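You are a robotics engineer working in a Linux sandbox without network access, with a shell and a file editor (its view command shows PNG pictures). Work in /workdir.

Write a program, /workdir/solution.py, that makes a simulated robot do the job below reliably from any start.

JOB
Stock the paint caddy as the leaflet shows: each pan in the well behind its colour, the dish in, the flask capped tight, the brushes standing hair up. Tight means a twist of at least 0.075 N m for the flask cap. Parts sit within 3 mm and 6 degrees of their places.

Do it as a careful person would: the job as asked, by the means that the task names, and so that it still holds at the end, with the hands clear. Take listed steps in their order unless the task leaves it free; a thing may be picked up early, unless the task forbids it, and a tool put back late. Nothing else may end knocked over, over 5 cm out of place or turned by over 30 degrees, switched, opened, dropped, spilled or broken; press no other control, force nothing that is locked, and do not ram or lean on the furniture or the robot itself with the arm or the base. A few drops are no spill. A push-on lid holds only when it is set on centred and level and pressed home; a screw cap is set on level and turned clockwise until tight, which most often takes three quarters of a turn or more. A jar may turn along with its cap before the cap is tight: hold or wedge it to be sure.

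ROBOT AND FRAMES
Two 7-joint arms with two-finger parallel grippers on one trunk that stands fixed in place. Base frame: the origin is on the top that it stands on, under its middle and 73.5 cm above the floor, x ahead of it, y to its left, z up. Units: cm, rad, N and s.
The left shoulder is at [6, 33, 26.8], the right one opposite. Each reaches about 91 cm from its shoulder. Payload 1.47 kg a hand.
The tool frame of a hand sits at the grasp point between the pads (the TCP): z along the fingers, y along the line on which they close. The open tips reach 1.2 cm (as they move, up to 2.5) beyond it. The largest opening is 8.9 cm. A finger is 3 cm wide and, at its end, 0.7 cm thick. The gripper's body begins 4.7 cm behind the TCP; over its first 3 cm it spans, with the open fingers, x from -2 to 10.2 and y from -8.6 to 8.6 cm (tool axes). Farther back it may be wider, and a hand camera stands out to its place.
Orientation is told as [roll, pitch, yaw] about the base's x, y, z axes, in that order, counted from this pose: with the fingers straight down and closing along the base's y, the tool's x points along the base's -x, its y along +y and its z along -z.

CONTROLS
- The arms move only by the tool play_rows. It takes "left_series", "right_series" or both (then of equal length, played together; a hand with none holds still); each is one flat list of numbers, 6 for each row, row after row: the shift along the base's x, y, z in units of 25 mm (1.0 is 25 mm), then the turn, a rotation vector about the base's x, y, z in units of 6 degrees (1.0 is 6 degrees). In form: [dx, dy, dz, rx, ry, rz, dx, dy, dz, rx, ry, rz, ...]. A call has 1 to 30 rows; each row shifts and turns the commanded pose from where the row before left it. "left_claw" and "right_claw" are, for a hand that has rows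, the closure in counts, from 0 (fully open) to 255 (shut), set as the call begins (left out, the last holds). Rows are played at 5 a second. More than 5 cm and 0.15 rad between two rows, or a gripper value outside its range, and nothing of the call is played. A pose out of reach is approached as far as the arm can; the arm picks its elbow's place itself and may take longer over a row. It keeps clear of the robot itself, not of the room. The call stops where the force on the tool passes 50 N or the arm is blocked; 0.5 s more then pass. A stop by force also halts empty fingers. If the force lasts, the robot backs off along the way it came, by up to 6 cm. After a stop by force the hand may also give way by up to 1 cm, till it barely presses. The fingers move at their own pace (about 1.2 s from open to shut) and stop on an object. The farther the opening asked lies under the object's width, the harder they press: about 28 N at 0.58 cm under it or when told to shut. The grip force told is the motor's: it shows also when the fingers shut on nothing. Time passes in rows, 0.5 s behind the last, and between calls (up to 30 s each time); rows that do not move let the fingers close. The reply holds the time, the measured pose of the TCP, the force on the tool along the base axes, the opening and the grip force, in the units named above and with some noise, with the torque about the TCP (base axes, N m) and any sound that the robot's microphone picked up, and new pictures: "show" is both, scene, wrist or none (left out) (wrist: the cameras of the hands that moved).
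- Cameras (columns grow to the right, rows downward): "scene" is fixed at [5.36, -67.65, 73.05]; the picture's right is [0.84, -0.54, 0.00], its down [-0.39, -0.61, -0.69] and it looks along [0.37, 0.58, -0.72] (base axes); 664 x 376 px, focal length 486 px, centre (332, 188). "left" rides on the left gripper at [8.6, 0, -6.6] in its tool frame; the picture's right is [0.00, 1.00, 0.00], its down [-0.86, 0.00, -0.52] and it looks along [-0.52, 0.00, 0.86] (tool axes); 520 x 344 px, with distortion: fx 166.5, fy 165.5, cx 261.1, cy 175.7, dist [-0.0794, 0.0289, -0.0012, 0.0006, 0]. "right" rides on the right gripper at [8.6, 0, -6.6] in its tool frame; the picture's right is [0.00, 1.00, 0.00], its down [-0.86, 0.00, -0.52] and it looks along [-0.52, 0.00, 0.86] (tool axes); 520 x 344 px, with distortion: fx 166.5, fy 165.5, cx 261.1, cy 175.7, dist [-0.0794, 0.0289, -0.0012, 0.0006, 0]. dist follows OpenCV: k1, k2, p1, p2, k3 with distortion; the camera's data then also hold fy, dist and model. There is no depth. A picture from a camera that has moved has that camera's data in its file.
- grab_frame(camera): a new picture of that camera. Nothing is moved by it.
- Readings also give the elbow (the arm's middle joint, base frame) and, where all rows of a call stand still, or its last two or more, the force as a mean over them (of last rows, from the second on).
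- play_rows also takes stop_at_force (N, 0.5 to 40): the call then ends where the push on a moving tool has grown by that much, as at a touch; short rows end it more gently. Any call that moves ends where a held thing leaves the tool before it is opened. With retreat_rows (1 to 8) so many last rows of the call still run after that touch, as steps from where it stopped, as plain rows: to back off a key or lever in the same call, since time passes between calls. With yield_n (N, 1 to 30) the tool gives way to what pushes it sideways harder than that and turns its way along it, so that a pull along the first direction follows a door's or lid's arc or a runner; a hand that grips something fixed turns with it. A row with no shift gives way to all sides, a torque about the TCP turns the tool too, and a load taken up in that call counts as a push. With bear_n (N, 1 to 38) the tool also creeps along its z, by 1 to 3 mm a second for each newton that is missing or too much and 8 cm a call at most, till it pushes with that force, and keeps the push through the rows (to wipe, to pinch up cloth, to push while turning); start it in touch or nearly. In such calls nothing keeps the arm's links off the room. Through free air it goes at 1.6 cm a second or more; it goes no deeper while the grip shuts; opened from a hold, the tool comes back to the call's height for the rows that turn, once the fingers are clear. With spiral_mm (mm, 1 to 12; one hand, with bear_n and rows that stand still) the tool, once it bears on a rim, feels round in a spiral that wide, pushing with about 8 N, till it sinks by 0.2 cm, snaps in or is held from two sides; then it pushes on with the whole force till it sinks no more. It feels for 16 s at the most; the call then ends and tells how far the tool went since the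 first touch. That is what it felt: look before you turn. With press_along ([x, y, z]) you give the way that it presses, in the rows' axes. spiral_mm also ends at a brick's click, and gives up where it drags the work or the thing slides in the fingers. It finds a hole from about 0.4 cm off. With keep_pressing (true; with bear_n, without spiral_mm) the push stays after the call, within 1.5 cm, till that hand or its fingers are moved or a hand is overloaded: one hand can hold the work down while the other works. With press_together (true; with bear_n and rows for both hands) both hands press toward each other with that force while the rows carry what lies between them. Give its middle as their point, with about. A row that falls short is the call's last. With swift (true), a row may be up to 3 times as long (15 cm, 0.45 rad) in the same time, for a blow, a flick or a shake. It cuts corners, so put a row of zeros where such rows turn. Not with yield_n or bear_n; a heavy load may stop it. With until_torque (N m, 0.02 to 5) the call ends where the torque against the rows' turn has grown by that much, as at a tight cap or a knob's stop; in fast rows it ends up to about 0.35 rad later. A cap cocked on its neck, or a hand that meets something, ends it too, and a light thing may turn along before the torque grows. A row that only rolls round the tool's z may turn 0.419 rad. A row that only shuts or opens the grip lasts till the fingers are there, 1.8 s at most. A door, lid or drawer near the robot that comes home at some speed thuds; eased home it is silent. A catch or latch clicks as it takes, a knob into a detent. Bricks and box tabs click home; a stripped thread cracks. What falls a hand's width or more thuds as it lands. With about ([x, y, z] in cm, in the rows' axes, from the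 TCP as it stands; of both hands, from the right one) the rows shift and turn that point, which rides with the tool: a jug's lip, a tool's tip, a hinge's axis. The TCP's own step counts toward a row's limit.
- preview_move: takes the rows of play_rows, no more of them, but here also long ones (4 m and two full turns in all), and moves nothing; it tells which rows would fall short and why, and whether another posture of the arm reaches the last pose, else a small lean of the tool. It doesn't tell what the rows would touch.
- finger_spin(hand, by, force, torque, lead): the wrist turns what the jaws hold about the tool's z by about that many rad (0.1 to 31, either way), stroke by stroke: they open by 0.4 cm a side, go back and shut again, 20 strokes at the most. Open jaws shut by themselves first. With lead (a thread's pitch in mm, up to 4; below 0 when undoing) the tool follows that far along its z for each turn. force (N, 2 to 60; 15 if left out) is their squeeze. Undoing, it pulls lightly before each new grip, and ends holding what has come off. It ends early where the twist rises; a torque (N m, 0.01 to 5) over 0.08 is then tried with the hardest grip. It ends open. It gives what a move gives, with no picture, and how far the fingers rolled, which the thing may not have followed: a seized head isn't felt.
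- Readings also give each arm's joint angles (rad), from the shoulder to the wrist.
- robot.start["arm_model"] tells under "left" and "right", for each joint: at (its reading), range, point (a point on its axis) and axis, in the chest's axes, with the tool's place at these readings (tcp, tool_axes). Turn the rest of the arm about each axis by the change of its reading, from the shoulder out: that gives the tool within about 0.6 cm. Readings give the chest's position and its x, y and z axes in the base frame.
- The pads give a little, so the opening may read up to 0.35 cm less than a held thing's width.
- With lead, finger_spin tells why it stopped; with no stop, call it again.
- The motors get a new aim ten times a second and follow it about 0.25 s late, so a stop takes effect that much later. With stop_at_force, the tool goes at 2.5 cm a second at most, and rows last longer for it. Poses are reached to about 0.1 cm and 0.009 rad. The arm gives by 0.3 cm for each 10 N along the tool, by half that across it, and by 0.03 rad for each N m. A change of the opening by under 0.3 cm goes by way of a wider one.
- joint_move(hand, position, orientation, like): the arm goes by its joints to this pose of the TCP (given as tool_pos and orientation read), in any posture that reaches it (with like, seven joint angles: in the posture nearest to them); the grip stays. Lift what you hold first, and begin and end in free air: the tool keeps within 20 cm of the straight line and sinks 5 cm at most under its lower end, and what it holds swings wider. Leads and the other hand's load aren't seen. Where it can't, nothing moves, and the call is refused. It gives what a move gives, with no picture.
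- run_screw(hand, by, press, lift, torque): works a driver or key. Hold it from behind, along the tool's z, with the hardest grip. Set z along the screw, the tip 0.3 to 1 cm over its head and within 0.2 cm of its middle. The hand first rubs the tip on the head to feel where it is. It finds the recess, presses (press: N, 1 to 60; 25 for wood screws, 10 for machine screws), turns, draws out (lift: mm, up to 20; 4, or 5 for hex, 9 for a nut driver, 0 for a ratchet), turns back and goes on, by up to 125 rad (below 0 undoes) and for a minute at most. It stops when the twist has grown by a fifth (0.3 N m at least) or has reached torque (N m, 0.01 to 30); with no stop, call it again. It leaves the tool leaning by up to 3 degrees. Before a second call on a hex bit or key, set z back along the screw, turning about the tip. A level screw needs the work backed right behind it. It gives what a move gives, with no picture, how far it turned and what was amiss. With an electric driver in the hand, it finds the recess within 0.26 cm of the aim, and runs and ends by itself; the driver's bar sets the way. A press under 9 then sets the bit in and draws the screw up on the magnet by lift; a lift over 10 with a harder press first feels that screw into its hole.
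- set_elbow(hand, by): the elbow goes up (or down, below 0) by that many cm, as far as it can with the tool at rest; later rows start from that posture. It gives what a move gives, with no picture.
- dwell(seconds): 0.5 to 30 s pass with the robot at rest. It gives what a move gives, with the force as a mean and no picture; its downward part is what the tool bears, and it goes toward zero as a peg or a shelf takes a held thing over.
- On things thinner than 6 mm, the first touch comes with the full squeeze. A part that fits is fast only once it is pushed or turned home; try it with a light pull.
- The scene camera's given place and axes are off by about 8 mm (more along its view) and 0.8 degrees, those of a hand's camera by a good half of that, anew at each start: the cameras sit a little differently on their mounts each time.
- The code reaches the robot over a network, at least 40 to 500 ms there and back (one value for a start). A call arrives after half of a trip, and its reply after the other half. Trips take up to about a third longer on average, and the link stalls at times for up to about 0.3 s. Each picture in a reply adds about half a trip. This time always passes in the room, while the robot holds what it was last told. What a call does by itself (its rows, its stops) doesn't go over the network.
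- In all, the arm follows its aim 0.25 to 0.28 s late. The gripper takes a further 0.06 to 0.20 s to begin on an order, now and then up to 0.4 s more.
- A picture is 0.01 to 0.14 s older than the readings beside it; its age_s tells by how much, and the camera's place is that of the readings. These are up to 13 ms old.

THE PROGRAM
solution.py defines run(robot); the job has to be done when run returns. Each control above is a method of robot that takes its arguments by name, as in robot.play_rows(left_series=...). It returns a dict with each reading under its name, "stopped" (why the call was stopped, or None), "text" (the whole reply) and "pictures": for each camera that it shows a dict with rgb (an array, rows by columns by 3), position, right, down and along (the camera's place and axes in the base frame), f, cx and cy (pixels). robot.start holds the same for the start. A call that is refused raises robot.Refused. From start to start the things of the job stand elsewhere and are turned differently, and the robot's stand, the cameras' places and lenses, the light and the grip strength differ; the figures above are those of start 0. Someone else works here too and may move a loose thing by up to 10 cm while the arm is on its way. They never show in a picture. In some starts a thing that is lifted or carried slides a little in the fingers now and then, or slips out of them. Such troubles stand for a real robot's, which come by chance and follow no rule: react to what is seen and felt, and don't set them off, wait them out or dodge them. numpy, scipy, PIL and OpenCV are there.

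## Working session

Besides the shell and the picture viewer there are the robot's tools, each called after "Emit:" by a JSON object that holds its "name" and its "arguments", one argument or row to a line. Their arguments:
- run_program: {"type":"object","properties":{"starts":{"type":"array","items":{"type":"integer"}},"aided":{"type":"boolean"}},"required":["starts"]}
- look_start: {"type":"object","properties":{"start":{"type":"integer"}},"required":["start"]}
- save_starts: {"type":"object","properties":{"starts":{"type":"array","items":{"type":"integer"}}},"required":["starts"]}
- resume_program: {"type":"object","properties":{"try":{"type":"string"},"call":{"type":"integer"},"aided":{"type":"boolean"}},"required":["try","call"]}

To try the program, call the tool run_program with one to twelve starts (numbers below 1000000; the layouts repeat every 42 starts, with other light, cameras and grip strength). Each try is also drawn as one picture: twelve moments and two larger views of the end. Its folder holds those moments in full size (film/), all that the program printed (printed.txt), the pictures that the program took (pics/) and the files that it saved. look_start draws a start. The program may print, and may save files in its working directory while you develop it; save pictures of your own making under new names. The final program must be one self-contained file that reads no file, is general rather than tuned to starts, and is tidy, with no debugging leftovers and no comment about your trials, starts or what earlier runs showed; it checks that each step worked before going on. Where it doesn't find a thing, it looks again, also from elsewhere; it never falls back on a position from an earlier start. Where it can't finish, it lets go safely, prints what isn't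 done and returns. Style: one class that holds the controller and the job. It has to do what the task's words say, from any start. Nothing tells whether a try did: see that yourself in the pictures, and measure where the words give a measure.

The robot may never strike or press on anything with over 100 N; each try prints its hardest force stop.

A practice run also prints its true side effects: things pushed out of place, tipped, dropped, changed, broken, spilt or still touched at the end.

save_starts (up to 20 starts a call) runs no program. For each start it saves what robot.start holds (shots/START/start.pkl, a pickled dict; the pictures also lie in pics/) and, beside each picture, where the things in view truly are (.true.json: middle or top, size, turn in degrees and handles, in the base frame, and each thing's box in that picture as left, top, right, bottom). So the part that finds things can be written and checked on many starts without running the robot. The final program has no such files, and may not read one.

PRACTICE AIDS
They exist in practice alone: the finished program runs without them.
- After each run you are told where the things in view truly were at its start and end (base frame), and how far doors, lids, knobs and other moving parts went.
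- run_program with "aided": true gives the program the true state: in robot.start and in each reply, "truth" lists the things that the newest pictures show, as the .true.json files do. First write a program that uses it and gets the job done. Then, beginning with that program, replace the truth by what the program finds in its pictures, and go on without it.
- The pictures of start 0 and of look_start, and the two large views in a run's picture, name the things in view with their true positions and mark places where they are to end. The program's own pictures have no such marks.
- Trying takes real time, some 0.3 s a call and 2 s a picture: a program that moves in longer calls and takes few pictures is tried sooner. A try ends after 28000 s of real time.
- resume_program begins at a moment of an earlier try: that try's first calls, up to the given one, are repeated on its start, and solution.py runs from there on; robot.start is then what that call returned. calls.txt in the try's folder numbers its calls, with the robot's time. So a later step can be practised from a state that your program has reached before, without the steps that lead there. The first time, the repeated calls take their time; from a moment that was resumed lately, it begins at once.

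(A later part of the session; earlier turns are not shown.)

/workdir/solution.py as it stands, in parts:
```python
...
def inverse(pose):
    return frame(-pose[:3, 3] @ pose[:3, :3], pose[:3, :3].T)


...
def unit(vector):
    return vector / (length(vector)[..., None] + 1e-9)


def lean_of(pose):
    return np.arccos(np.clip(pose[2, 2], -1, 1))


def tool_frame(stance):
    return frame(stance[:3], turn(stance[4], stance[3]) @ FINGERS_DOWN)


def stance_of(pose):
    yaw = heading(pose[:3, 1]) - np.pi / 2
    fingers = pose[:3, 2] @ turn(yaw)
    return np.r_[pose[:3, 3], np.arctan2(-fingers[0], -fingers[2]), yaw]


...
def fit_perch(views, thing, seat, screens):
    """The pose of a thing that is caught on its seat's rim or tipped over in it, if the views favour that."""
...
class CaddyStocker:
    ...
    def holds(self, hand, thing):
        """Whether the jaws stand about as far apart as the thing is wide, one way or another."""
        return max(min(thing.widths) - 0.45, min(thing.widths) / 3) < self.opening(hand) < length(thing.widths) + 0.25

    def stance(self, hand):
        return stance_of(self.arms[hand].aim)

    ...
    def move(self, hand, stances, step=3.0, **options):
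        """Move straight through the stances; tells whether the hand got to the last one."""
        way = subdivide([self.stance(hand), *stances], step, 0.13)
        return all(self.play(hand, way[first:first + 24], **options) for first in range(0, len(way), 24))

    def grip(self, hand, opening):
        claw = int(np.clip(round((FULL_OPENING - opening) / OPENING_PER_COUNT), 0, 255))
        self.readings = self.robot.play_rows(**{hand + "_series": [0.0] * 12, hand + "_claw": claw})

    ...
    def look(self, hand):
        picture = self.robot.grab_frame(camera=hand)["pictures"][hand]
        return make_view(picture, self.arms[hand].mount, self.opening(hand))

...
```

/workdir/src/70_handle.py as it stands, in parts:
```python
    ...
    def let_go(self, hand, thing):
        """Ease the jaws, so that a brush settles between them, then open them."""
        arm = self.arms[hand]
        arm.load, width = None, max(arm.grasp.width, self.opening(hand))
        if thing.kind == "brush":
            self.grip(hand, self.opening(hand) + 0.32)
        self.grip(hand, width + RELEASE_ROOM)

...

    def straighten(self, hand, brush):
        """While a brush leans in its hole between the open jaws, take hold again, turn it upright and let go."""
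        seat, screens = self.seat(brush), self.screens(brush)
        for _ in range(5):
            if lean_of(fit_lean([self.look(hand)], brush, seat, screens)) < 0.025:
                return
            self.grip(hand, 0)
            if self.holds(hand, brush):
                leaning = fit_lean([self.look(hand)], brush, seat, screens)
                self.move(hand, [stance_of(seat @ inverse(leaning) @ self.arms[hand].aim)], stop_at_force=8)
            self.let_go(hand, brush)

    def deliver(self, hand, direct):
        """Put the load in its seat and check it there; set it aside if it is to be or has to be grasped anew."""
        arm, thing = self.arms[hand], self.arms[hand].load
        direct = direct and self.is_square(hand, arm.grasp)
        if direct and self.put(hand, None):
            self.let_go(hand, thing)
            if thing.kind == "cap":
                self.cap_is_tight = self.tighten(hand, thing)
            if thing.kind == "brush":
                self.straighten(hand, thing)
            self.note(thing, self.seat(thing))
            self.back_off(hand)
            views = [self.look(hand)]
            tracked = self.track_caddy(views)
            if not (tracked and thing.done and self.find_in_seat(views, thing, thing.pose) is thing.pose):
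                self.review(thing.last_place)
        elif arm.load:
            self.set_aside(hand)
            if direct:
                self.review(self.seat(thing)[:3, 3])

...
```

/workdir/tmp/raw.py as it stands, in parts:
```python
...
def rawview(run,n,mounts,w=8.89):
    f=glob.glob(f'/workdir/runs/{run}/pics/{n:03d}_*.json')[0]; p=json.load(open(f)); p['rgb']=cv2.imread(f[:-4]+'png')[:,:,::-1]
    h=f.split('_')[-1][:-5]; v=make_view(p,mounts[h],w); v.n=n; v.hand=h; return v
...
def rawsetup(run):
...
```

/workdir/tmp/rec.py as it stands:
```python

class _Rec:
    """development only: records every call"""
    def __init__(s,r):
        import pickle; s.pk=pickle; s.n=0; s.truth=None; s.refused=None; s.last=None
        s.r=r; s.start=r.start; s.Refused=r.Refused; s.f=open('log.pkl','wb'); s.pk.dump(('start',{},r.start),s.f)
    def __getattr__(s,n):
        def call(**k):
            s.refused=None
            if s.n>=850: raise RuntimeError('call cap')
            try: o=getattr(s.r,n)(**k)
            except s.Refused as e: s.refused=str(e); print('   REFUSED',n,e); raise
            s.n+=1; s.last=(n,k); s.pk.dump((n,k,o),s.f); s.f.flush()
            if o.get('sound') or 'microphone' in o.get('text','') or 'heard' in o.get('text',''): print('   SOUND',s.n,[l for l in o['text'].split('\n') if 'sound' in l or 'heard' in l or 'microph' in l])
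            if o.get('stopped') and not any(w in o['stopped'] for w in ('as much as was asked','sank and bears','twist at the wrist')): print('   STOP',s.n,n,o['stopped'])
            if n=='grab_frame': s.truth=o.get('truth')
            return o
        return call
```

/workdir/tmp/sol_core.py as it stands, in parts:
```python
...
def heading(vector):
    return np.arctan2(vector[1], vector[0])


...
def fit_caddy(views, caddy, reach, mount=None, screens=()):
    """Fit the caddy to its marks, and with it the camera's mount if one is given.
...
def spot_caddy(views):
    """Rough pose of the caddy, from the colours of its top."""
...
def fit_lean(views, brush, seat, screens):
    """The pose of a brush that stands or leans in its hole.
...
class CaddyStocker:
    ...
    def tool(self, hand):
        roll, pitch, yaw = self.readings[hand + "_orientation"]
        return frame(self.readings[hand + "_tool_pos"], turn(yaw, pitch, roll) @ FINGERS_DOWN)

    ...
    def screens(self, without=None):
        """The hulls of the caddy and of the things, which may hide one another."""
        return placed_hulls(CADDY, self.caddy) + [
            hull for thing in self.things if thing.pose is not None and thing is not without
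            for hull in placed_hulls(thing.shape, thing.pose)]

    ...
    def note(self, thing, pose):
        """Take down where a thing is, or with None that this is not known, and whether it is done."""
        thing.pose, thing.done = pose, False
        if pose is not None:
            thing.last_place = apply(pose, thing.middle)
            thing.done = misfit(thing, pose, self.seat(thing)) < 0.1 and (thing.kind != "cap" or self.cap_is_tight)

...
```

```bash
cd /workdir && ls runs/032_start207/pics/*.png | tail -16; cat tmp/pics.py; grep -n "def holds" -A14 solution.py; grep -n "def grip" -A22 solution.py; grep -n "def move" -A40 solution.py; grep -n "def play" -A40 solution.py; ls runs/032_start207; head -c 1500 runs/032_start207/calls.txt
```

```text
runs/032_start207/pics/534_left.png
runs/032_start207/pics/536_left.png
runs/032_start207/pics/541_left.png
runs/032_start207/pics/544_left.png
runs/032_start207/pics/549_left.png
runs/032_start207/pics/555_left.png
runs/032_start207/pics/557_left.png
runs/032_start207/pics/562_left.png
runs/032_start207/pics/566_left.png
runs/032_start207/pics/570_left.png
runs/032_start207/pics/574_left.png
runs/032_start207/pics/579_left.png
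runs/032_start207/pics/585_right.png
runs/032_start207/pics/589_right.png
runs/032_start207/pics/592_right.png
runs/032_start207/pics/595_right.png
"montage of a run's saved pictures: RUN START cols numbers..."
import sys,glob,cv2,numpy as np
r,s,cols=sys.argv[1:4]; ims=[]
for n in sys.argv[4:]:
    f=glob.glob(f'/workdir/runs/{r}_start{s}/pics/{int(n):03d}_*.png')[0]
    im=cv2.imread(f)[::-1,::-1].copy(); cv2.putText(im,n,(3,14),0,.5,(0,255,255)); ims.append(im)
cols=int(cols)
while len(ims)%cols: ims.append(ims[0]*0)
cv2.imwrite('/workdir/tmp/a.png',np.vstack([np.hstack(ims[i:i+cols]) for i in range(0,len(ims),cols)]))
961:    def holds(self, hand, thing):
962-        """Whether the jaws stand about as far apart as the thing is wide, one way or another."""
963-        return max(min(thing.widths) - 0.45, min(thing.widths) / 3) < self.opening(hand) < length(thing.widths) + 0.25
964-
965-    def stance(self, hand):
966-        return stance_of(self.arms[hand].aim)
967-
968-    def polar(self, hand, stance):
969-        """A stance counted about the arm's base."""
970-        offset = stance[:2] - self.arms[hand].base
971-        return np.r_[length(offset), heading(offset), stance[2:4], (stance[4] - heading(offset)) % (2 * np.pi)]
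972-
973-    def from_polar(self, hand, polar):
974-        radius, bearing, z, pitch, yaw = polar
975-        return np.r_[self.arms[hand].base + radius * turn(bearing)[:2, 0], z, pitch, bearing + yaw]
1009:    def grip(self, hand, opening):
1010-        claw = int(np.clip(round((FULL_OPENING - opening) / OPENING_PER_COUNT), 0, 255))
1011-        self.readings = self.robot.play_rows(**{hand + "_series": [0.0] * 12, hand + "_claw": claw})
1012-
1013-    def fixtures(self):
1014-        """Shapes and poses of the robot's columns, the leaflets and the caddy, which may be all but touched."""
1015-        return ([(COLUMN, frame((*arm.base, 0))) for arm in self.arms.values()] + [(POLE, frame())]
1016-                + [(LEAFLET, pose) for pose in self.leaflets]
1017-                + ([] if self.caddy is None else [(CADDY, self.caddy @ frame(-0.2 * UP))]))
1018-
1019-    def missing(self):
1020-        """The things that are neither at a known place nor in a hand."""
1021-        return [thing for thing in self.things
1022-                if thing.pose is None and all(thing is not arm.load for arm in self.arms.values())]
1023-
1024-    def obstacles(self, without=None):
1025-        """Shapes and poses of all that is in the way; a brush that was lost from sight may stand in its hole."""
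1026-        known = [(thing.shape, thing.pose) for thing in self.things if thing.pose is not None and thing is not without]
1027-        return self.fixtures() + known + [(thing.shape, self.seat(thing)) for thing in self.missing()
1028-                                          if thing.kind == "brush" and thing.last_place is not None]
1029-
1030-    def gap(self, shape, pose, without=None):
1031-        """How much room a shape has at a pose."""
1004:    def move(self, hand, stances, step=3.0, **options):
1005-        """Move straight through the stances; tells whether the hand got to the last one."""
1006-        way = subdivide([self.stance(hand), *stances], step, 0.13)
1007-        return all(self.play(hand, way[first:first + 24], **options) for first in range(0, len(way), 24))
1008-
1009-    def grip(self, hand, opening):
1010-        claw = int(np.clip(round((FULL_OPENING - opening) / OPENING_PER_COUNT), 0, 255))
1011-        self.readings = self.robot.play_rows(**{hand + "_series": [0.0] * 12, hand + "_claw": claw})
1012-
1013-    def fixtures(self):
1014-        """Shapes and poses of the robot's columns, the leaflets and the caddy, which may be all but touched."""
1015-        return ([(COLUMN, frame((*arm.base, 0))) for arm in self.arms.values()] + [(POLE, frame())]
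1016-                + [(LEAFLET, pose) for pose in self.leaflets]
1017-                + ([] if self.caddy is None else [(CADDY, self.caddy @ frame(-0.2 * UP))]))
1018-
1019-    def missing(self):
1020-        """The things that are neither at a known place nor in a hand."""
1021-        return [thing for thing in self.things
1022-                if thing.pose is None and all(thing is not arm.load for arm in self.arms.values())]
1023-
1024-    def obstacles(self, without=None):
1025-        """Shapes and poses of all that is in the way; a brush that was lost from sight may stand in its hole."""
1026-        known = [(thing.shape, thing.pose) for thing in self.things if thing.pose is not None and thing is not without]
1027-        return self.fixtures() + known + [(thing.shape, self.seat(thing)) for thing in self.missing()
1028-                                          if thing.kind == "brush" and thing.last_place is not None]
1029-
1030-    def gap(self, shape, pose, without=None):
1031-        """How much room a shape has at a pose."""
1032-        corners = apply(pose, shape.corners)
1033-        gap, low, high = corners[:, 2].min() + 0.2, corners.min(0) - 3, corners.max(0) + 3
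1034-        for other, other_pose in self.obstacles(without):
1035-            bounds = apply(other_pose, other.corners)
1036-            if gap > 0 and (bounds.min(0) < high).all() and (low < bounds.max(0)).all():
1037-                gap = min(gap, gap_between(shape, pose, other, other_pose))
1038-        return gap
1039-
1040-    def is_clear(self, hand, poses, room, opening=None):
1041-        """Whether the hand and its load have that much room at all the poses."""
1042-        arm = self.arms[hand]
1043-        parts = [(hand_shape(round(opening or self.opening(hand), 1)), np.eye(4))]
1044-        parts += [(arm.load.shape, arm.hold)] if arm.load else []
--
1161:    def move_caddy(self, pose):
1162-        """Take down a new pose of the caddy and of all that is on it."""
1163-        riders = [thing for thing in self.things if thing.pose is not None and self.on_caddy(thing.last_place)]
1164-        change, self.caddy = pose @ inverse(self.caddy), pose
1165-        for thing in riders:
1166-            self.note(thing, change @ thing.pose)
1167-
1168-    def find_caddy(self, hand, calibrate=False):
1169-        """Fit the caddy, and if asked the hand's camera, to the caddy's marks; returns the views, if they agree."""
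1170-        arm, place = self.arms[hand], self.caddy[:3, 3]
1171-        for attempt in range(4):
1172-            views = self.look_around(hand, place)
1173-            for anew in (False, True):
1174-                caddy, mount = spot_caddy(views) if anew else self.caddy, np.zeros(6) if calibrate else None
1175-                for reach in (1.3, 0.6, 0.3):
1176-                    caddy, mount, agreeing, expected = fit_caddy(views, caddy, reach, mount)
1177-                if agreeing >= max(24 if calibrate else 10, expected / 4):
1178-                    self.move_caddy(caddy)
1179-                    arm.mount = mount if calibrate else arm.mount
1180-                    return views
1181-            place = spot_caddy(views + (self.look_from(hand, SURVEYS[hand]) if attempt else []))[:3, 3]
1182-        return []
1183-
1184-    def track_caddy(self, views, load=()):
1185-        """Tells whether the caddy is still about where it was, by its marks, which it follows, or by its outline."""
1186-        screens = [*self.screens(), *load]
1187-        caddy, _, agreeing, expected = fit_caddy(views, self.caddy, 0.5, screens=screens)
1188-        if agreeing >= max(3, expected / 3):
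1189-            self.move_caddy(caddy)
1190-            return True
1191-        return expected < 12 and shape_score(views, CADDY, self.caddy, screens[1:]) > (0.3 if agreeing else 0.5)
1192-
1193-    def find_things(self, views, grid, anyhow):
1194-        """Place those of the missing things that the views show over a grid, lying as usual or else anyhow."""
1195-        for _, group in itertools.groupby(self.missing(), lambda thing: id(thing.shape)):
1196-            group, rests = list(group), []
1197-            tilts, floors = (ways[:None if anyhow else 1] for ways in WAYS_TO_LIE[group[0].kind])
1198-            for floor in floors:
1199-                allowed = self.on_caddy(grid) == (floor >= CADDY_TOP)
1200-                for hull in (hull for shape, pose in self.obstacles() for hull in placed_hulls(shape, pose)):
1201-                    allowed[allowed] = outside(hull, grid[allowed] + (floor + 0.5) * UP)
996:    def play(self, hand, stances, **options):
997-        """One call with a row for each stance; tells whether the hand got to the last one."""
998-        poses = [self.arms[hand].aim] + [tool_frame(stance) for stance in stances]
999-        rows = [np.r_[(after - before)[:3, 3] / 2.5, np.degrees(spin_of(after[:3, :3] @ before[:3, :3].T)) / 6]
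1000-                for before, after in zip(poses, poses[1:])]
1001-        reply = self.robot.play_rows(**{hand + "_series": np.ravel(rows).tolist()}, **options)
1002-        return self.take_reply(hand, reply, None if "bear_n" in options else poses[-1])
1003-
1004-    def move(self, hand, stances, step=3.0, **options):
1005-        """Move straight through the stances; tells whether the hand got to the last one."""
1006-        way = subdivide([self.stance(hand), *stances], step, 0.13)
1007-        return all(self.play(hand, way[first:first + 24], **options) for first in range(0, len(way), 24))
1008-
1009-    def grip(self, hand, opening):
1010-        claw = int(np.clip(round((FULL_OPENING - opening) / OPENING_PER_COUNT), 0, 255))
1011-        self.readings = self.robot.play_rows(**{hand + "_series": [0.0] * 12, hand + "_claw": claw})
1012-
1013-    def fixtures(self):
1014-        """Shapes and poses of the robot's columns, the leaflets and the caddy, which may be all but touched."""
1015-        return ([(COLUMN, frame((*arm.base, 0))) for arm in self.arms.values()] + [(POLE, frame())]
1016-                + [(LEAFLET, pose) for pose in self.leaflets]
1017-                + ([] if self.caddy is None else [(CADDY, self.caddy @ frame(-0.2 * UP))]))
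1018-
1019-    def missing(self):
1020-        """The things that are neither at a known place nor in a hand."""
1021-        return [thing for thing in self.things
1022-                if thing.pose is None and all(thing is not arm.load for arm in self.arms.values())]
1023-
1024-    def obstacles(self, without=None):
1025-        """Shapes and poses of all that is in the way; a brush that was lost from sight may stand in its hole."""
1026-        known = [(thing.shape, thing.pose) for thing in self.things if thing.pose is not None and thing is not without]
1027-        return self.fixtures() + known + [(thing.shape, self.seat(thing)) for thing in self.missing()
1028-                                          if thing.kind == "brush" and thing.last_place is not None]
1029-
1030-    def gap(self, shape, pose, without=None):
1031-        """How much room a shape has at a pose."""
1032-        corners = apply(pose, shape.corners)
1033-        gap, low, high = corners[:, 2].min() + 0.2, corners.min(0) - 3, corners.max(0) + 3
1034-        for other, other_pose in self.obstacles(without):
1035-            bounds = apply(other_pose, other.corners)
1036-            if gap > 0 and (bounds.min(0) < high).all() and (low < bounds.max(0)).all():
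calls.txt
film
film.png
pics
printed.txt
solution.py
1 1.1 s play_rows
2 2.9 s joint_move
3 4.0 s play_rows
4 6.0 s joint_move
5 6.1 s grab_frame
6 7.4 s play_rows
7 9.1 s joint_move
8 9.3 s grab_frame
9 10.5 s play_rows
10 12.1 s joint_move
11 12.2 s grab_frame
12 13.5 s play_rows
13 15.1 s joint_move
14 15.3 s grab_frame
15 16.5 s play_rows
16 18.0 s joint_move
17 18.2 s grab_frame
18 19.4 s play_rows
19 21.4 s joint_move
20 21.5 s grab_frame
21 23.5 s play_rows
22 25.7 s joint_move
23 26.0 s grab_frame
24 28.0 s play_rows
25 29.7 s joint_move
26 29.8 s grab_frame
27 32.0 s play_rows
28 37.0 s joint_move
29 37.2 s grab_frame
30 38.4 s play_rows
31 41.0 s joint_move
32 41.1 s grab_frame
33 42.6 s play_rows
34 45.9 s joint_move
35 46.0 s grab_frame
36 47.2 s play_rows
37 49.0 s joint_move
38 49.1 s grab_frame
39 51.1 s play_rows
40 54.4 s joint_move
41 55.4 s play_rows
42 59.9 s joint_move
43 62.5 s play_rows
44 62.7 s grab_frame
45 64.1 s play_rows
46 66.6 s joint_move
47 69.7 s play_rows
48 69.9 s grab_frame
49 71.3 s play_rows
50 74.6 s joint_move
51 78.1 s play_rows
52 78.2 s grab_frame
53 79.9 s play_rows
54 81.6 s joint_move
55 85.1 s play_rows
56 85.2 s grab_frame
57 87.9 s play_rows
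58 89.0 s joint_move
59 89.1 s grab_frame
60 90.4 s play_rows
61 92.0 s joint_move
62 92.2 s grab_frame
63 93.4 s play_rows
64 94.9 s joint_move
65 95.1 s grab_frame
66 96.3 s play_rows
67 98.0 s joint_move
68 98.1 s grab_frame
69 129.3 s play_rows
70 130.8 s joint_move
71 131.8 s play_rows
72 133.5 s play_rows
73 135.9 s joint_move
74 137.3
```

```bash
cd /workdir && python3 tmp/pics.py 032 207 3 544 549 555 557 562 566 570 574 579 && cat > tmp/lean207.py <<'EOF'
import sys
sys.path.insert(0,'/workdir/tmp')
from raw import *
run='032_start207'
c,m,N=rawsetup(run)
vs=[rawview(run,n,m) for n in N[-4:]]
cad=spot_caddy(vs)
for reach in (1.3,.6,.3): cad,mount,a,e=fit_caddy(vs,cad,reach,None)
c.caddy=cad
for t in c.things: c.note(t,c.seat(t))
t=[t for t in c.things if t.name=='red brush'][0]
print('caddy',cad[:3,3],np.degrees(heading(cad[:2,0])), 'seat',c.seat(t)[:3,3])
for n in (549,555,557,562,566,570,574,579):
    v=rawview(run,n,m,1.5)
    cad2,_,a,e=fit_caddy([v],cad,0.5,screens=c.screens())
    seat=c.seat(t); p=fit_lean([v],t,seat,c.screens(t))
    print(n,'tool',v.tool[:3,3],v.tool[:3,2],'lean',np.degrees(p[:2,2]).round(1) if abs(p[2,2])>.9 else np.degrees(p[:2,0]).round(1),'caddy',cad2[:2,3]-cad[:2,3],a,e)
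EOF
cd tmp && python3 lean207.py; cat x_lean.py
```

```text
caddy [23.897 -2.242  0.   ] -86.31313906662855 seat [28.91   8.603  0.6  ]
549 tool [28.855 10.7   10.988] [ 0.056 -0.872 -0.487] lean [0.3 1.4] caddy [-0.105 -0.01 ] 1 9
555 tool [28.721 10.742  7.905] [ 0.054 -0.874 -0.483] lean [-0.3 -4. ] caddy [-0.108  0.017] 1 4
557 tool [28.723 10.74   7.906] [ 0.054 -0.874 -0.483] lean [-0.3 -4. ] caddy [-0.109  0.018] 1 4
562 tool [28.679 11.226  7.693] [ 0.061 -0.908 -0.414] lean [-0.3 -3.1] caddy [-0.135  0.01 ] 1 4
566 tool [28.709 11.195  7.683] [ 0.061 -0.908 -0.413] lean [-0.3 -4.6] caddy [-0.071 -0.034] 1 4
570 tool [28.659 11.214  7.683] [ 0.062 -0.908 -0.413] lean [-0.3 -4.3] caddy [-0.075 -0.029] 1 4
574 tool [28.69  11.232  7.694] [ 0.062 -0.908 -0.413] lean [ 0.  -4.6] caddy [-0.056 -0.036] 1 4
579 tool [28.396 14.513  9.144] [ 0.064 -0.908 -0.413] lean [-1.4 -3.7] caddy [0. 0.] 0 2


def run(robot):
    "development only: in aided tries, the brushes alone, each made to lean a few times"
    if 'truth' not in robot.start:
        return CaddyStocker(robot).work()
    import traceback
    robot=_Rec(robot); c=CaddyStocker(robot); P,tr,hook,dump,state=instrument(robot,c)
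    g=globals(); old_lean=g['fit_lean']
    def fl(vs,t,seat,sc):
        p=old_lean(vs,t,seat,sc)
        if len(vs)==1:
            v=vs[0]; cl=v.tool[:3,1]; ac=np.cross(cl,UP); ac*=np.sign(ac@v.tool[:3,2]); A=np.array([ac,cl]); T=tr(t.name)
            P('    LEAN',t.name,'w %.2f'%c.opening('left'),np.degrees(A@p[:3,2]),'sc %.2f %.2f'%(shape_score(vs,t.shape,seat,sc),shape_score(vs,t.shape,p,sc)),*(('TRUE',A@(T[0][0]-apply(seat,t.middle)),T[0][2]) if T else ()))
            dump('lean',t.name,seat,p,c.caddy)
        else: P('    FINAL',t.name,'%.1f deg'%np.degrees(lean_of(p)),tr(t.name))
        return p
    g["fit_lean"]=fl; import sys; sys.stdout=open("dbg.txt","w",1)
    old=c.straighten
    def st(hand,brush):
        old(hand,brush); seat=c.seat(brush)
        for a in (0.06,-0.06)*(2 if 'red' in brush.name else 1):
            P('  FORCE',a); c.grip(hand,0); aim=c.arms[hand].aim
            c.move(hand,[stance_of(nudged(seat,(0,0,0),spin=a*aim[:3,1])@inverse(seat)@aim)],stop_at_force=3); c.let_go(hand,brush)
            if a>0: c.move(hand,[stance_of(aim)])
            else: c.move(hand,[stance_of(aim)])
            old(hand,brush)
    c.straighten=st
    try:
        c.survey()
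        for t in c.things[-3:]: c.stock(t)
        vs=c.look_around('right',c.caddy[:3,3]); c.track_caddy(vs)
        for t in c.things[-3:]: fl(vs,t,c.seat(t),c.screens(t))
    except Exception: traceback.print_exc(); P('CRASH')
    P('END', 'done',sum(t.done for t in c.things))
```

View /workdir/tmp/a.png

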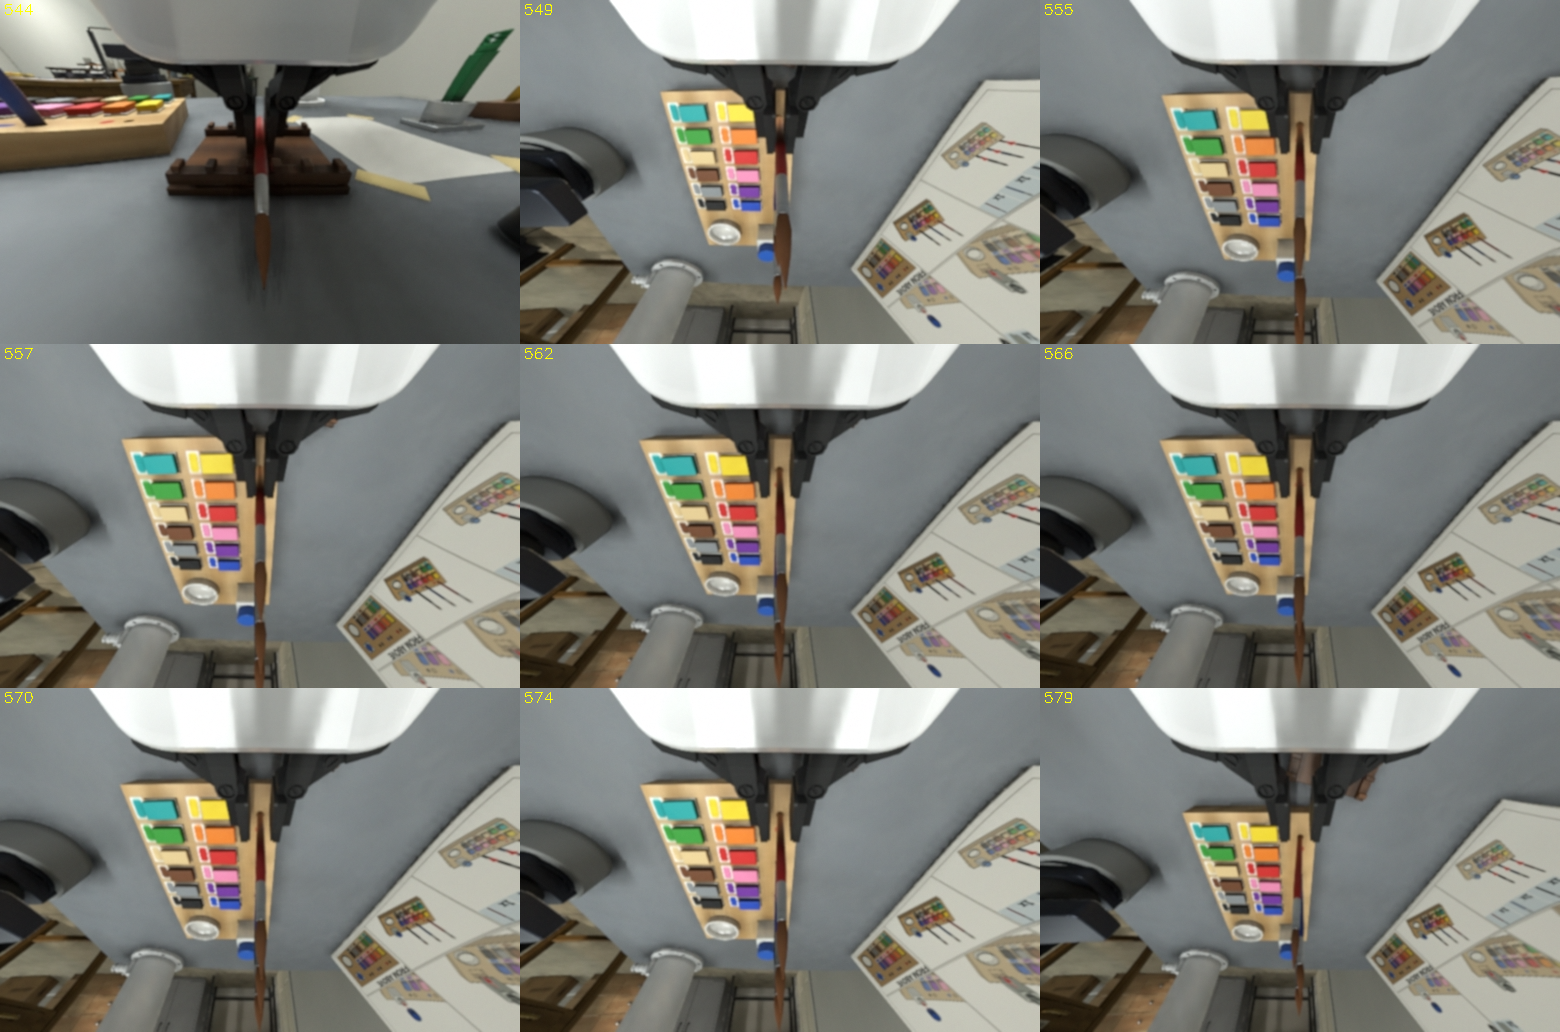

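```bash
cd /workdir && grep -n "^def backed" -A6 solution.py; grep -n "^def raised" -A5 solution.py; grep -n "^def tool_frame" -A8 solution.py; grep -n "^def stance_of" -A8 solution.py; grep -n "^def unit" -A4 solution.py; grep -n "def take_reply" -A18 solution.py; grep -ln "def straighten" src/*; sed -n 1555,1594p solution.py; ls runs/028_start200/pics/*.png | sed 's/.*\///;s/_.*//' | tr '\n' ' '
```

```text
96:def backed(stance, by):
97-    """A stance drawn back along its fingers."""
98-    return stance - np.r_[by * tool_frame(stance)[:3, 2], 0, 0]
99-
100-
101-def subdivide(stances, step, swing):
102-    """Stances along a way, at most step apart in place and swing in angle; the first is left out."""
92:def raised(stance, by):
93-    return stance + (0, 0, by, 0, 0)
94-
95-
96-def backed(stance, by):
97-    """A stance drawn back along its fingers."""
82:def tool_frame(stance):
83-    return frame(stance[:3], turn(stance[4], stance[3]) @ FINGERS_DOWN)
84-
85-
86-def stance_of(pose):
87-    yaw = heading(pose[:3, 1]) - np.pi / 2
88-    fingers = pose[:3, 2] @ turn(yaw)
89-    return np.r_[pose[:3, 3], np.arctan2(-fingers[0], -fingers[2]), yaw]
90-
86:def stance_of(pose):
87-    yaw = heading(pose[:3, 1]) - np.pi / 2
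88-    fingers = pose[:3, 2] @ turn(yaw)
89-    return np.r_[pose[:3, 3], np.arctan2(-fingers[0], -fingers[2]), yaw]
90-
91-
92-def raised(stance, by):
93-    return stance + (0, 0, by, 0, 0)
94-
74:def unit(vector):
75-    return vector / (length(vector)[..., None] + 1e-9)
76-
77-
78-def lean_of(pose):
977:    def take_reply(self, hand, reply, aim=None):
978-        """Note the readings, the commanded pose and a load that has slipped; tells whether the hand is at its aim.
979-
980-        The commanded pose starts anew at the tool after a call that was cut short.
981-        """
982-        self.readings, arm = reply, self.arms[hand]
983-        tool, whole = self.tool(hand), aim is not None and not reply["stopped"]
984-        if whole:
985-            shift, spin = (tool - aim)[:3, 3], spin_of(tool[:3, :3] @ aim[:3, :3].T)
986-            whole = length(shift) < 0.5 and length(spin) < 0.03
987-        arm.settled = min(arm.settled + 1, 5) if whole else 1
988-        arm.aim = nudged(aim, (0, 0, 0), shift / arm.settled, spin / arm.settled) if whole else tool
989-        if arm.load and not self.holds(hand, arm.load):
990-            arm.load.last_place, arm.load = (arm.load.last_place + tool[:3, 3]) / 2, None
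991-            return False
992-        if arm.load:
993-            arm.load.last_place = apply(tool @ arm.hold, arm.load.middle)
994-        return whole
995-
src/70_handle.py
    def stock_step(self, things):
        """Stock the things of one step; the pans, which can upset one another, are inspected before going on."""
        for thing in things:
            self.stock(thing)
        if things[0].kind == "pan":
            self.review(self.caddy[:3, 3])
        for thing in things:
            self.stock(thing)

    def stock_all(self):
        """Go through the leaflet's steps and inspect the caddy; what is amiss then gets a second round."""
        flask = next(thing for thing in self.things if thing.kind == "flask")
        for _ in range(2):
            for thing in self.missing():
                self.search(thing)
            for kind, step in itertools.groupby(self.things, lambda thing: thing.kind):
                if kind != "cap" or flask.done:
                    self.stock_step(list(step))
            self.review(self.caddy[:3, 3])
            if all(thing.done for thing in self.things):
                return

    def work(self):
        try:
            if self.survey():
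                self.stock_all()
        except self.robot.Refused as refusal:
            print(f"The robot refused a move: {refusal}")
        for hand in HANDS:
            if self.arms[hand].load:
                self.set_aside(hand)
            self.park(hand)
        for thing in self.things:
            if not thing.done:
                wanted = "screwed on tight" if thing.kind == "cap" else "in its place"
                print(f"Not done: the {thing.name} is not {wanted}.")


def run(robot):
    CaddyStocker(robot).work()
000 000 000 006 009 013 016 020 024 027 031 035 038 042 046 053 058 063 069 073 076 080 083 093 101 105 108 111 119 127 130 133 137 144 147 152 158 166 172 175 179 186 192 199 202 207 213 221 226 229 234 240 248 254 258 262 268 276 281 284 288 295 302 308 311 316 322 327 334 337 341 351 354 358 364 372 377 380 384 390 397 403 406 410 417 424 429 432 436 443 450 456 459 463 470 476 480 483 486 489 495 498 503 509 514 518 521 524 528 534 537 539 545 550 555 558 561 564 570 573 578 584 588 591 594 597 603 606 612 618 623 627 630 633 636 643 646 648 654 658 661 664 667 673 676 678 685 690 694 697 700 703 709 712 714 717 721 724 727 735 742 747 750 753 756 759 762 765 768 773 776 781 788 795 799 802 806 816 825 828 832 838 843 846 853 859 865 868 872 878 884 887 890 893 
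```

```bash
cd /workdir && python3 - <<'EOF'
p='src/70_handle.py'; s=open(p).read()
a=s.index('    def straighten'); b=s.index('    def deliver')
s=s[:a]+'''    def straighten(self, hand, brush):
        """While a brush leans in its hole between the open jaws, follow it, take hold, turn it upright and let go."""
        seat, screens, released = self.seat(brush), self.screens(brush), self.stance(hand)
        ahead = unit(tool_frame(released)[:3, 2] * (1, 1, 0))
        for _ in range(5):
            leaning = fit_lean([self.look(hand)], brush, seat, screens)
            if lean_of(leaning) < 0.025:
                return
            advance = released[2] * (leaning[:3, 2] @ ahead) + 0.3
            self.move(hand, [released + np.r_[advance * ahead, 0, 0]], stop_at_force=5)
            self.grip(hand, 0)
            if self.holds(hand, brush):
                leaning = fit_lean([self.look(hand)], brush, seat, screens)
                self.move(hand, [stance_of(seat @ inverse(leaning) @ self.arms[hand].aim)], stop_at_force=8)
            self.let_go(hand, brush)

'''+s[b:]
open(p,'w').write(s)
EOF
./build.sh && cp solution.py tmp/solution_v10.py && cat build.sh && head -20 runs/031_start43/solution.py >/dev/null; grep -c "def instrument" runs/031_start43/solution.py; diff <(tail -n +1590 runs/031_start43/solution.py) <(cat tmp/rec.py tmp/dbg.py tmp/x_lean.py) | head -20; python3 tmp/pics.py 028 200 4 480 483 486 489 495 498 503 509 514 518 521 524 528 534 537 539
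```

```text
#!/bin/bash
# build.sh [tail files...]  -> solution.py
cd /workdir
cat src/[0-8]*.py > tmp/sol_core.py
if [ $# -eq 0 ]; then cat tmp/sol_core.py src/99_run.py > solution.py; else cat tmp/sol_core.py "$@" > solution.py; fi
python3 -c "import ast;ast.parse(open('solution.py').read())"
1
1d0
<                 print(f"Not done: the {thing.name} is not {wanted}.")
```

View /workdir/tmp/a.png

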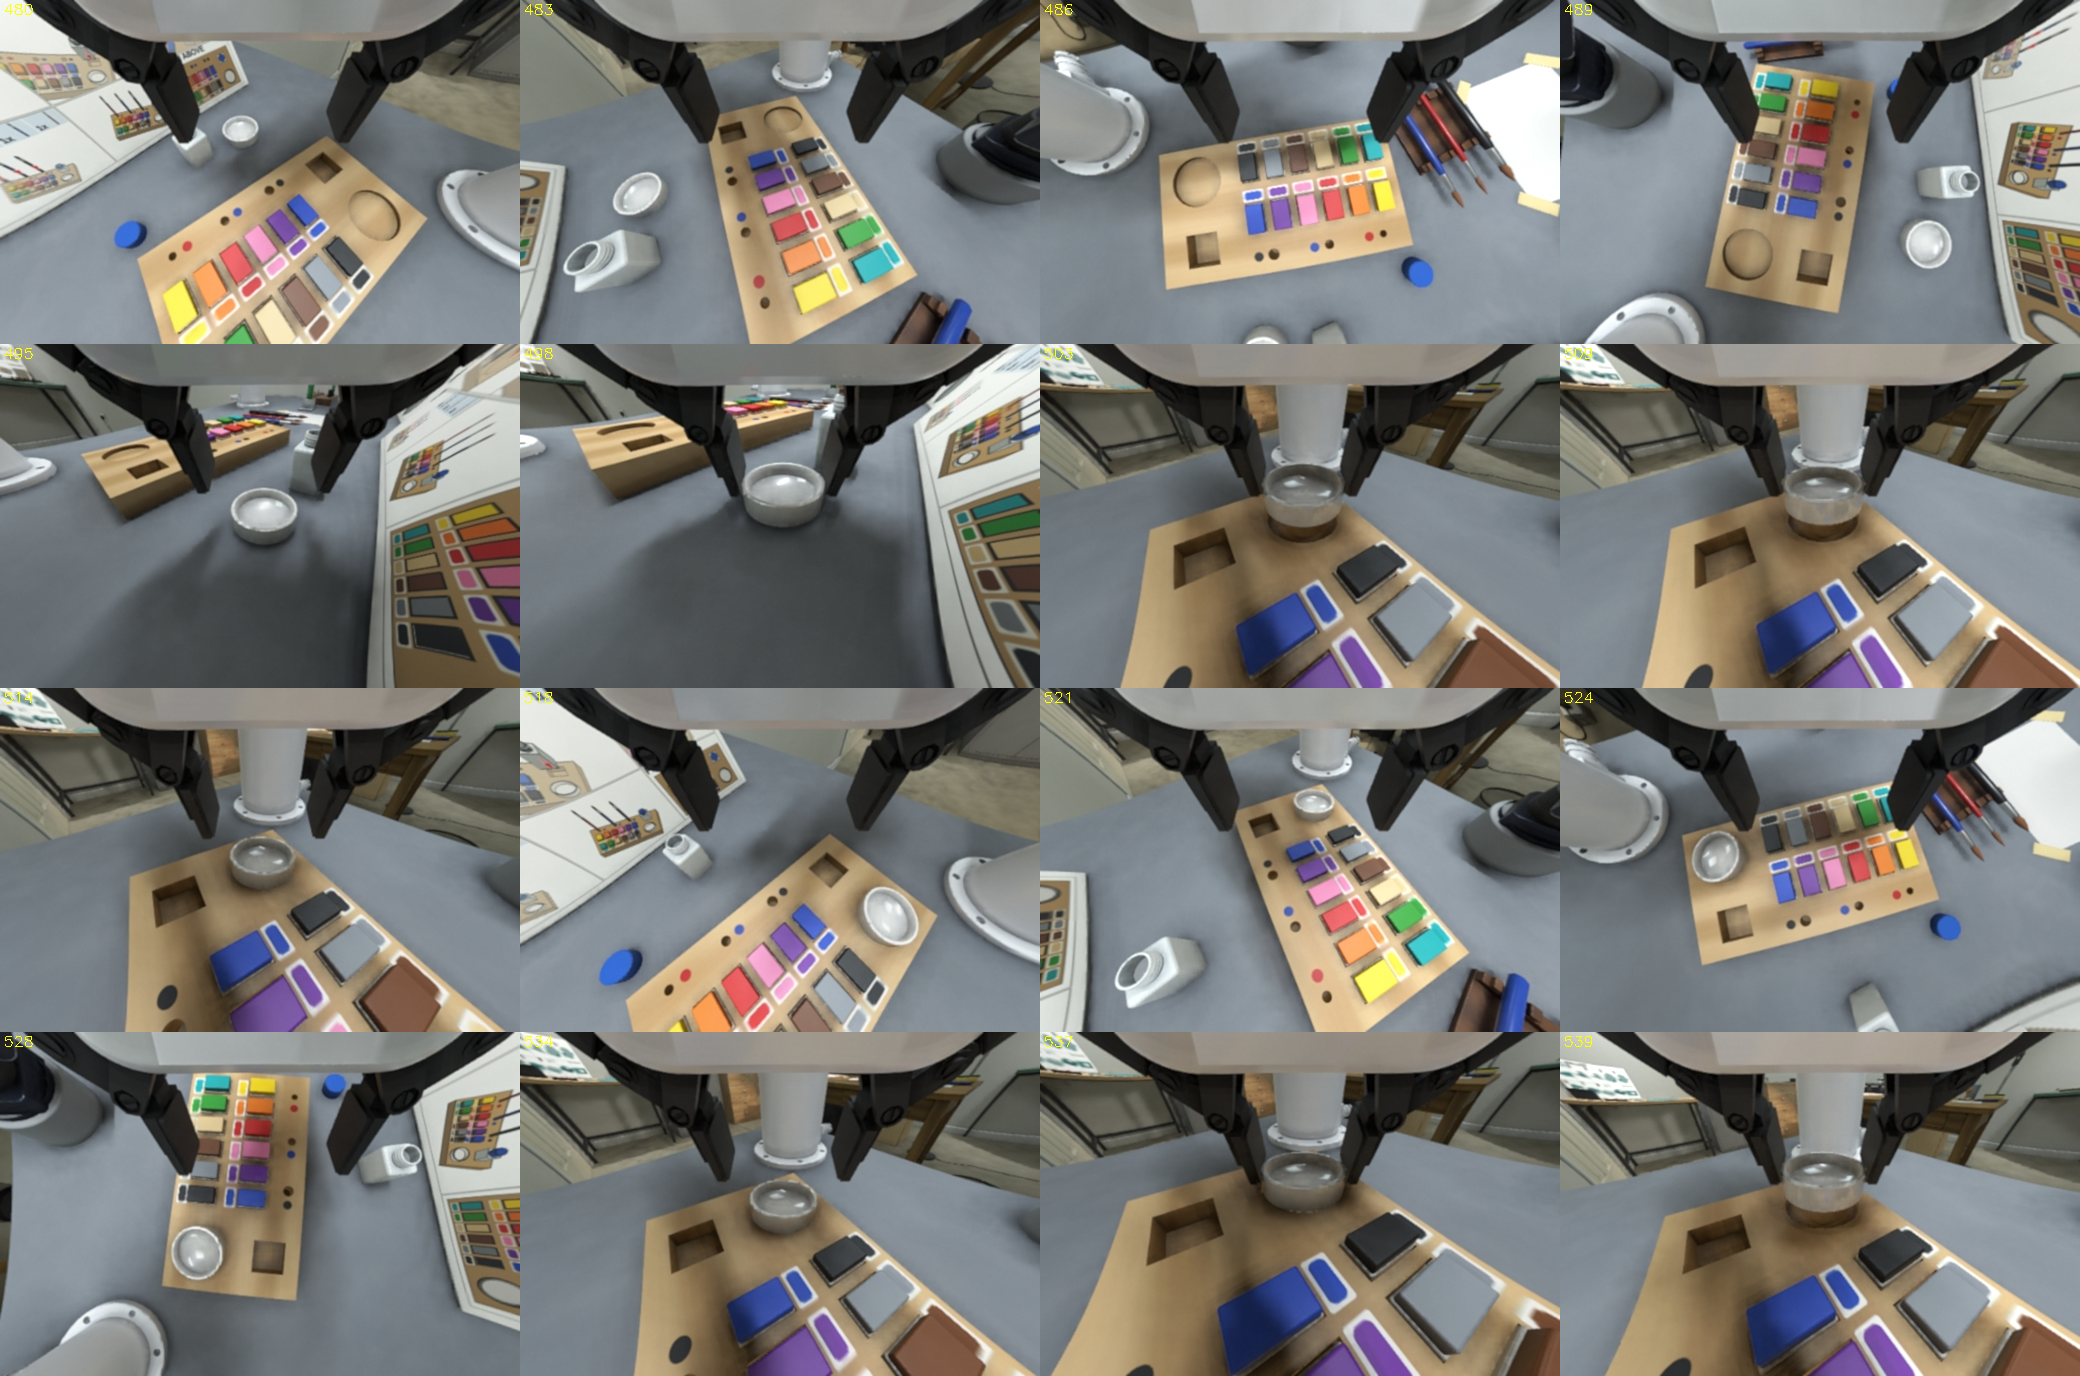

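```bash
cd /workdir && cat > tmp/dish200.py <<'EOF'
import sys
sys.path.insert(0,'/workdir/tmp')
from raw import *
run='028_start200'
c,m,N=rawsetup(run)
t=[t for t in c.things if t.kind=='dish'][0]
for p in c.things:
    if p.kind=='pan': c.note(p,c.seat(p))
groups=[(518,521,524,528),(555,558,561,564),(588,591,594,597),(627,630,633,636),(658,661,664,667),(694,697,700,703),(717,721,724,727)]
for g in groups:
    vs=[rawview(run,n,m) for n in g]
    cad=spot_caddy(vs)
    for reach in (1.3,.6,.3): cad,mount,a,e=fit_caddy(vs,cad,reach,None)
    c.caddy=cad
    for p in c.things:
        if p.kind=='pan': c.note(p,c.seat(p))
    seat=c.seat(t); p=fit_perch(vs,t,seat,c.screens(t))
    print(g[0],'caddy',cad[:2,3],'seat',seat[:3,3],'dish off',(p-seat)[:3,3],'tilt',np.degrees(p[:2,2]))
for n in N:
    if 495<=n<=714:
        v=rawview(run,n,m)
        if v.tool[2,3]<12: print(n,v.hand,v.tool[:3,3],v.tool[:3,2])
EOF
cd tmp && timeout 300 python3 dish200.py; cd ..; grep -n "def persist" -A12 solution.py; grep -n "def fit_hold" -A32 solution.py; grep -n "def find_in_seat" -A25 solution.py; ./build.sh tmp/rec.py tmp/dbg.py tmp/x_lean.py
```

```text
right 58 61 [ 0.277  0.714  0.227 -0.005  0.006  0.004]
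left 63 67 [ 0.257  0.213 -0.41  -0.009  0.007 -0.007]
518 caddy [ 24.192 -13.237] seat [ 18.75  -21.327   2.2  ] dish off [0.183 0.111 0.164] tilt [-4.861 -3.383]
555 caddy [ 24.148 -13.207] seat [ 18.673 -21.275   2.2  ] dish off [0.34  0.185 0.332] tilt [-3.563 -2.288]
588 caddy [ 24.141 -13.192] seat [ 18.666 -21.26    2.2  ] dish off [0.182 0.323 0.224] tilt [-3.248 -6.549]
627 caddy [ 24.092 -13.172] seat [ 18.592 -21.223   2.2  ] dish off [0.319 0.397 0.389] tilt [-2.954 -4.821]
658 caddy [ 24.096 -13.174] seat [ 18.596 -21.224   2.2  ] dish off [0.33  0.369 0.266] tilt [-5.626 -6.535]
694 caddy [ 24.096 -13.17 ] seat [ 18.587 -21.214   2.2  ] dish off [0.373 0.334 0.264] tilt [-6.119 -5.462]
717 caddy [ 23.994 -13.111] seat [ 18.427 -21.115   2.2  ] dish off [ 0.128 -0.033  0.268] tilt [0.534 8.515]
495 right [ 40.386 -22.885   6.612] [-0.143  0.256 -0.956]
498 right [ 39.902 -21.926   3.48 ] [-0.143  0.255 -0.956]
503 right [ 18.976 -21.055   7.729] [-0.199 -0.211 -0.957]
509 right [ 19.024 -21.099   7.651] [-0.191 -0.209 -0.959]
514 right [ 19.751 -20.331   9.436] [-0.199 -0.205 -0.958]
524 right [ 22.293 -10.223  11.982] [ 0.345 -0.18  -0.921]
534 right [ 19.569 -20.553   9.033] [-0.202 -0.22  -0.954]
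537 right [ 18.724 -21.186   5.632] [-0.205 -0.215 -0.955]
539 right [ 19.06  -20.776   7.475] [-0.262 -0.285 -0.922]
545 right [ 19.151 -20.826   7.557] [-0.268 -0.282 -0.921]
550 right [ 19.896 -20.003   9.109] [-0.271 -0.283 -0.92 ]
564 right [ 26.628 -14.238  11.951] [-0.058 -0.432 -0.9  ]
570 right [ 20.027 -20.864   9.189] [-0.28  -0.093 -0.956]
573 right [ 19.039 -21.139   5.878] [-0.281 -0.089 -0.956]
578 right [ 18.931 -21.093   7.674] [-0.254 -0.268 -0.929]
584 right [ 19.722 -19.876   9.054] [-0.25  -0.271 -0.93 ]
594 right [ 22.166 -10.119  11.996] [ 0.348 -0.179 -0.92 ]
603 right [ 18.978 -20.15    9.11 ] [-0.063 -0.293 -0.954]
606 right [ 18.599 -21.059   5.745] [-0.066 -0.292 -0.954]
612 right [ 19.319 -20.88    7.645] [-0.278 -0.299 -0.913]
618 right [ 19.087 -20.706   7.45 ] [-0.276 -0.3   -0.913]
623 right [ 20.173 -19.683   8.997] [-0.28  -0.288 -0.916]
643 right [ 19.507 -20.031   9.107] [-0.198 -0.221 -0.955]
646 right [ 18.87  -20.884   5.736] [-0.201 -0.216 -0.955]
648 right [ 19.012 -20.882   7.509] [-0.261 -0.283 -0.923]
654 right [ 19.932 -19.968   8.605] [-0.266 -0.277 -0.924]
664 right [22.004 -9.981 11.964] [ 0.346 -0.176 -0.921]
673 right [ 19.567 -20.08    9.194] [-0.194 -0.219 -0.956]
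676 right [ 18.759 -20.819   5.795] [-0.175 -0.239 -0.955]
678 right [ 19.262 -20.484   7.583] [-0.291 -0.325 -0.9  ]
685 right [ 19.192 -20.57    7.421] [-0.291 -0.324 -0.9  ]
690 right [ 20.183 -19.544   8.94 ] [-0.295 -0.329 -0.897]
709 right [ 19.557 -20.165   9.171] [-0.225 -0.196 -0.954]
712 right [ 18.792 -20.746   5.724] [-0.208 -0.21  -0.955]
714 right [ 19.216 -20.568   7.428] [-0.325 -0.268 -0.907]
1276:    def persist(self, thing):
1277-        """Count one more try at a thing; tells whether there is patience and time left for it."""
1278-        thing.patience -= 1
1279-        return thing.patience >= 0 and self.readings["t"] < self.robot.start["t"] + TIME_LIMIT
1280-
1281-    def search(self, thing):
1282-        """Look for a thing where it was last, on the caddy, over the whole table and round about, till it is found."""
1283-        last = self.caddy[:3, 3] if thing.last_place is None else thing.last_place
1284-        round_about = [last + turn(yaw) @ (10, 10, 0) for yaw in np.arange(4) * np.pi / 2]
1285-        for spot in (last, self.caddy[:3, 3], None, *round_about):
1286-            if thing.pose is None and self.persist(thing):
1287-                self.review(spot)
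1288-
777:def fit_hold(view, thing, hold, anchor, sideways):
778-    """Where a thing now sits between the jaws: closing shifts it sideways, carrying lets it sink and pivot.
779-
780-    One camera cannot tell how far the thing is along its line of sight, so that part of the fit is left out.
781-    """
782-    closing, start = view.tool[:3, 1], view.tool @ hold
783-    ways = np.array([np.cross(closing, UP), -UP, unit(apply(start, anchor) - view.pose[:3, 3])])
784-    shifts = np.outer(np.arange(-24, 25) / 20, ways[0]) if sideways else np.outer(np.arange(-4, 20) / 20, ways[1])
785-    start = scan_shape([view], thing.shape, [start], shifts, toll=0.15)
786-
787-    def pose_of(values):
788-        return nudged(start, anchor, values[:3] @ ways, values[3] * closing)
789-
790-    spreads = (0.3, 1e-3, 0.3, 0.01) if sideways else (0.02, 0.3, 0.3, 0.01)
791-    pose = pose_of(fit_shape([view], thing.shape, pose_of, spreads) * (1, 1, 0, 1))
792-    if thing.kind == "brush":
793-        poses = [nudged(view.tool @ hold, anchor, spin=pivot * closing) for pivot in (0, *np.arange(-20, 21) / 50)]
794-        slipped = scan_shape([view], thing.shape, poses, shift_grid(0.9, 0.075)[:, :2] @ ways[:2], toll=0.03)
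795-        pose = slipped if score_gain([view], thing.shape, slipped, pose) > 0.12 else pose
796-    return inverse(view.tool) @ pose
797-
798-
799-def fit_tilt(views, thing, pose, screens):
800-    """The pose of a thing that lies aslant, if that suits the views much better than the level pose."""
801-    shifts = 0.15 * np.array(list(itertools.product(range(-2, 3), range(-2, 3), range(-4, 5))))
802-    level_axes, aslant = [axis for axis in pose[:3, :3].T if abs(axis[2]) < 0.5], pose
803-    for axis in level_axes * 2:
804-        poses = [nudged(aslant, thing.middle, spin=angle * axis) for angle in (0, *np.linspace(-0.4, 0.4, 17))]
805-        aslant = scan_shape(views, thing.shape, poses, shifts, screens, toll=0.02)
806-    aslant = refine(views, thing, aslant, screens, rise=0.3, lean=0.05)
807-    return aslant if score_gain(views, thing.shape, aslant, pose, screens) > 0.08 and aslant[2, 3] > -0.3 else pose
808-
809-
1236:    def find_in_seat(self, views, thing, seat):
1237-        """The seat if the views show the thing in it, its pose if it is caught on the rim there, or else None.
1238-
1239-        A brush may lean in its hole, the clear flask has but faint edges, and an empty well looks much like a pan.
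1240-        """
1241-        screens, pose = self.screens(thing), seat
1242-        if thing.kind == "brush":
1243-            poses = [nudged(seat, UP, spin=lean) for lean in shift_grid(0.08, 0.01)]
1244-            pose = scan_shape(views, thing.shape, poses, np.zeros((1, 3)), screens)
1245-        least = {"flask": 0.0, "brush": 0.22}.get(thing.kind, 0.14) + 0.06 * (not thing.done)
1246-        if likeness(views, thing, pose, screens) < least:
1247-            return None
1248-        emptiness = likeness(views, EMPTY_WELL, seat, screens) if thing.kind == "pan" else -np.inf
1249-        if shape_score(views, thing.shape, pose, screens) < emptiness - 0.14:
1250-            return None
1251-        return fit_perch(views, thing, seat, screens) if thing.kind in ("pan", "dish") else seat
1252-
1253-    def review(self, spot=None):
1254-        """Look around a spot, or over the whole table, and take down anew where the caddy and the things there are."""
1255-        hand = "right" if spot is not None and spot[1] < 5 else "left"
1256-        if spot is None:
1257-            views = self.look_from("right", SURVEYS["right"]) + self.look_from("left", SURVEYS["left"])
1258-        else:
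1259-            views = self.look_around(hand, spot)
1260-        if not self.track_caddy(views):
1261-            views += self.find_caddy(hand)
```

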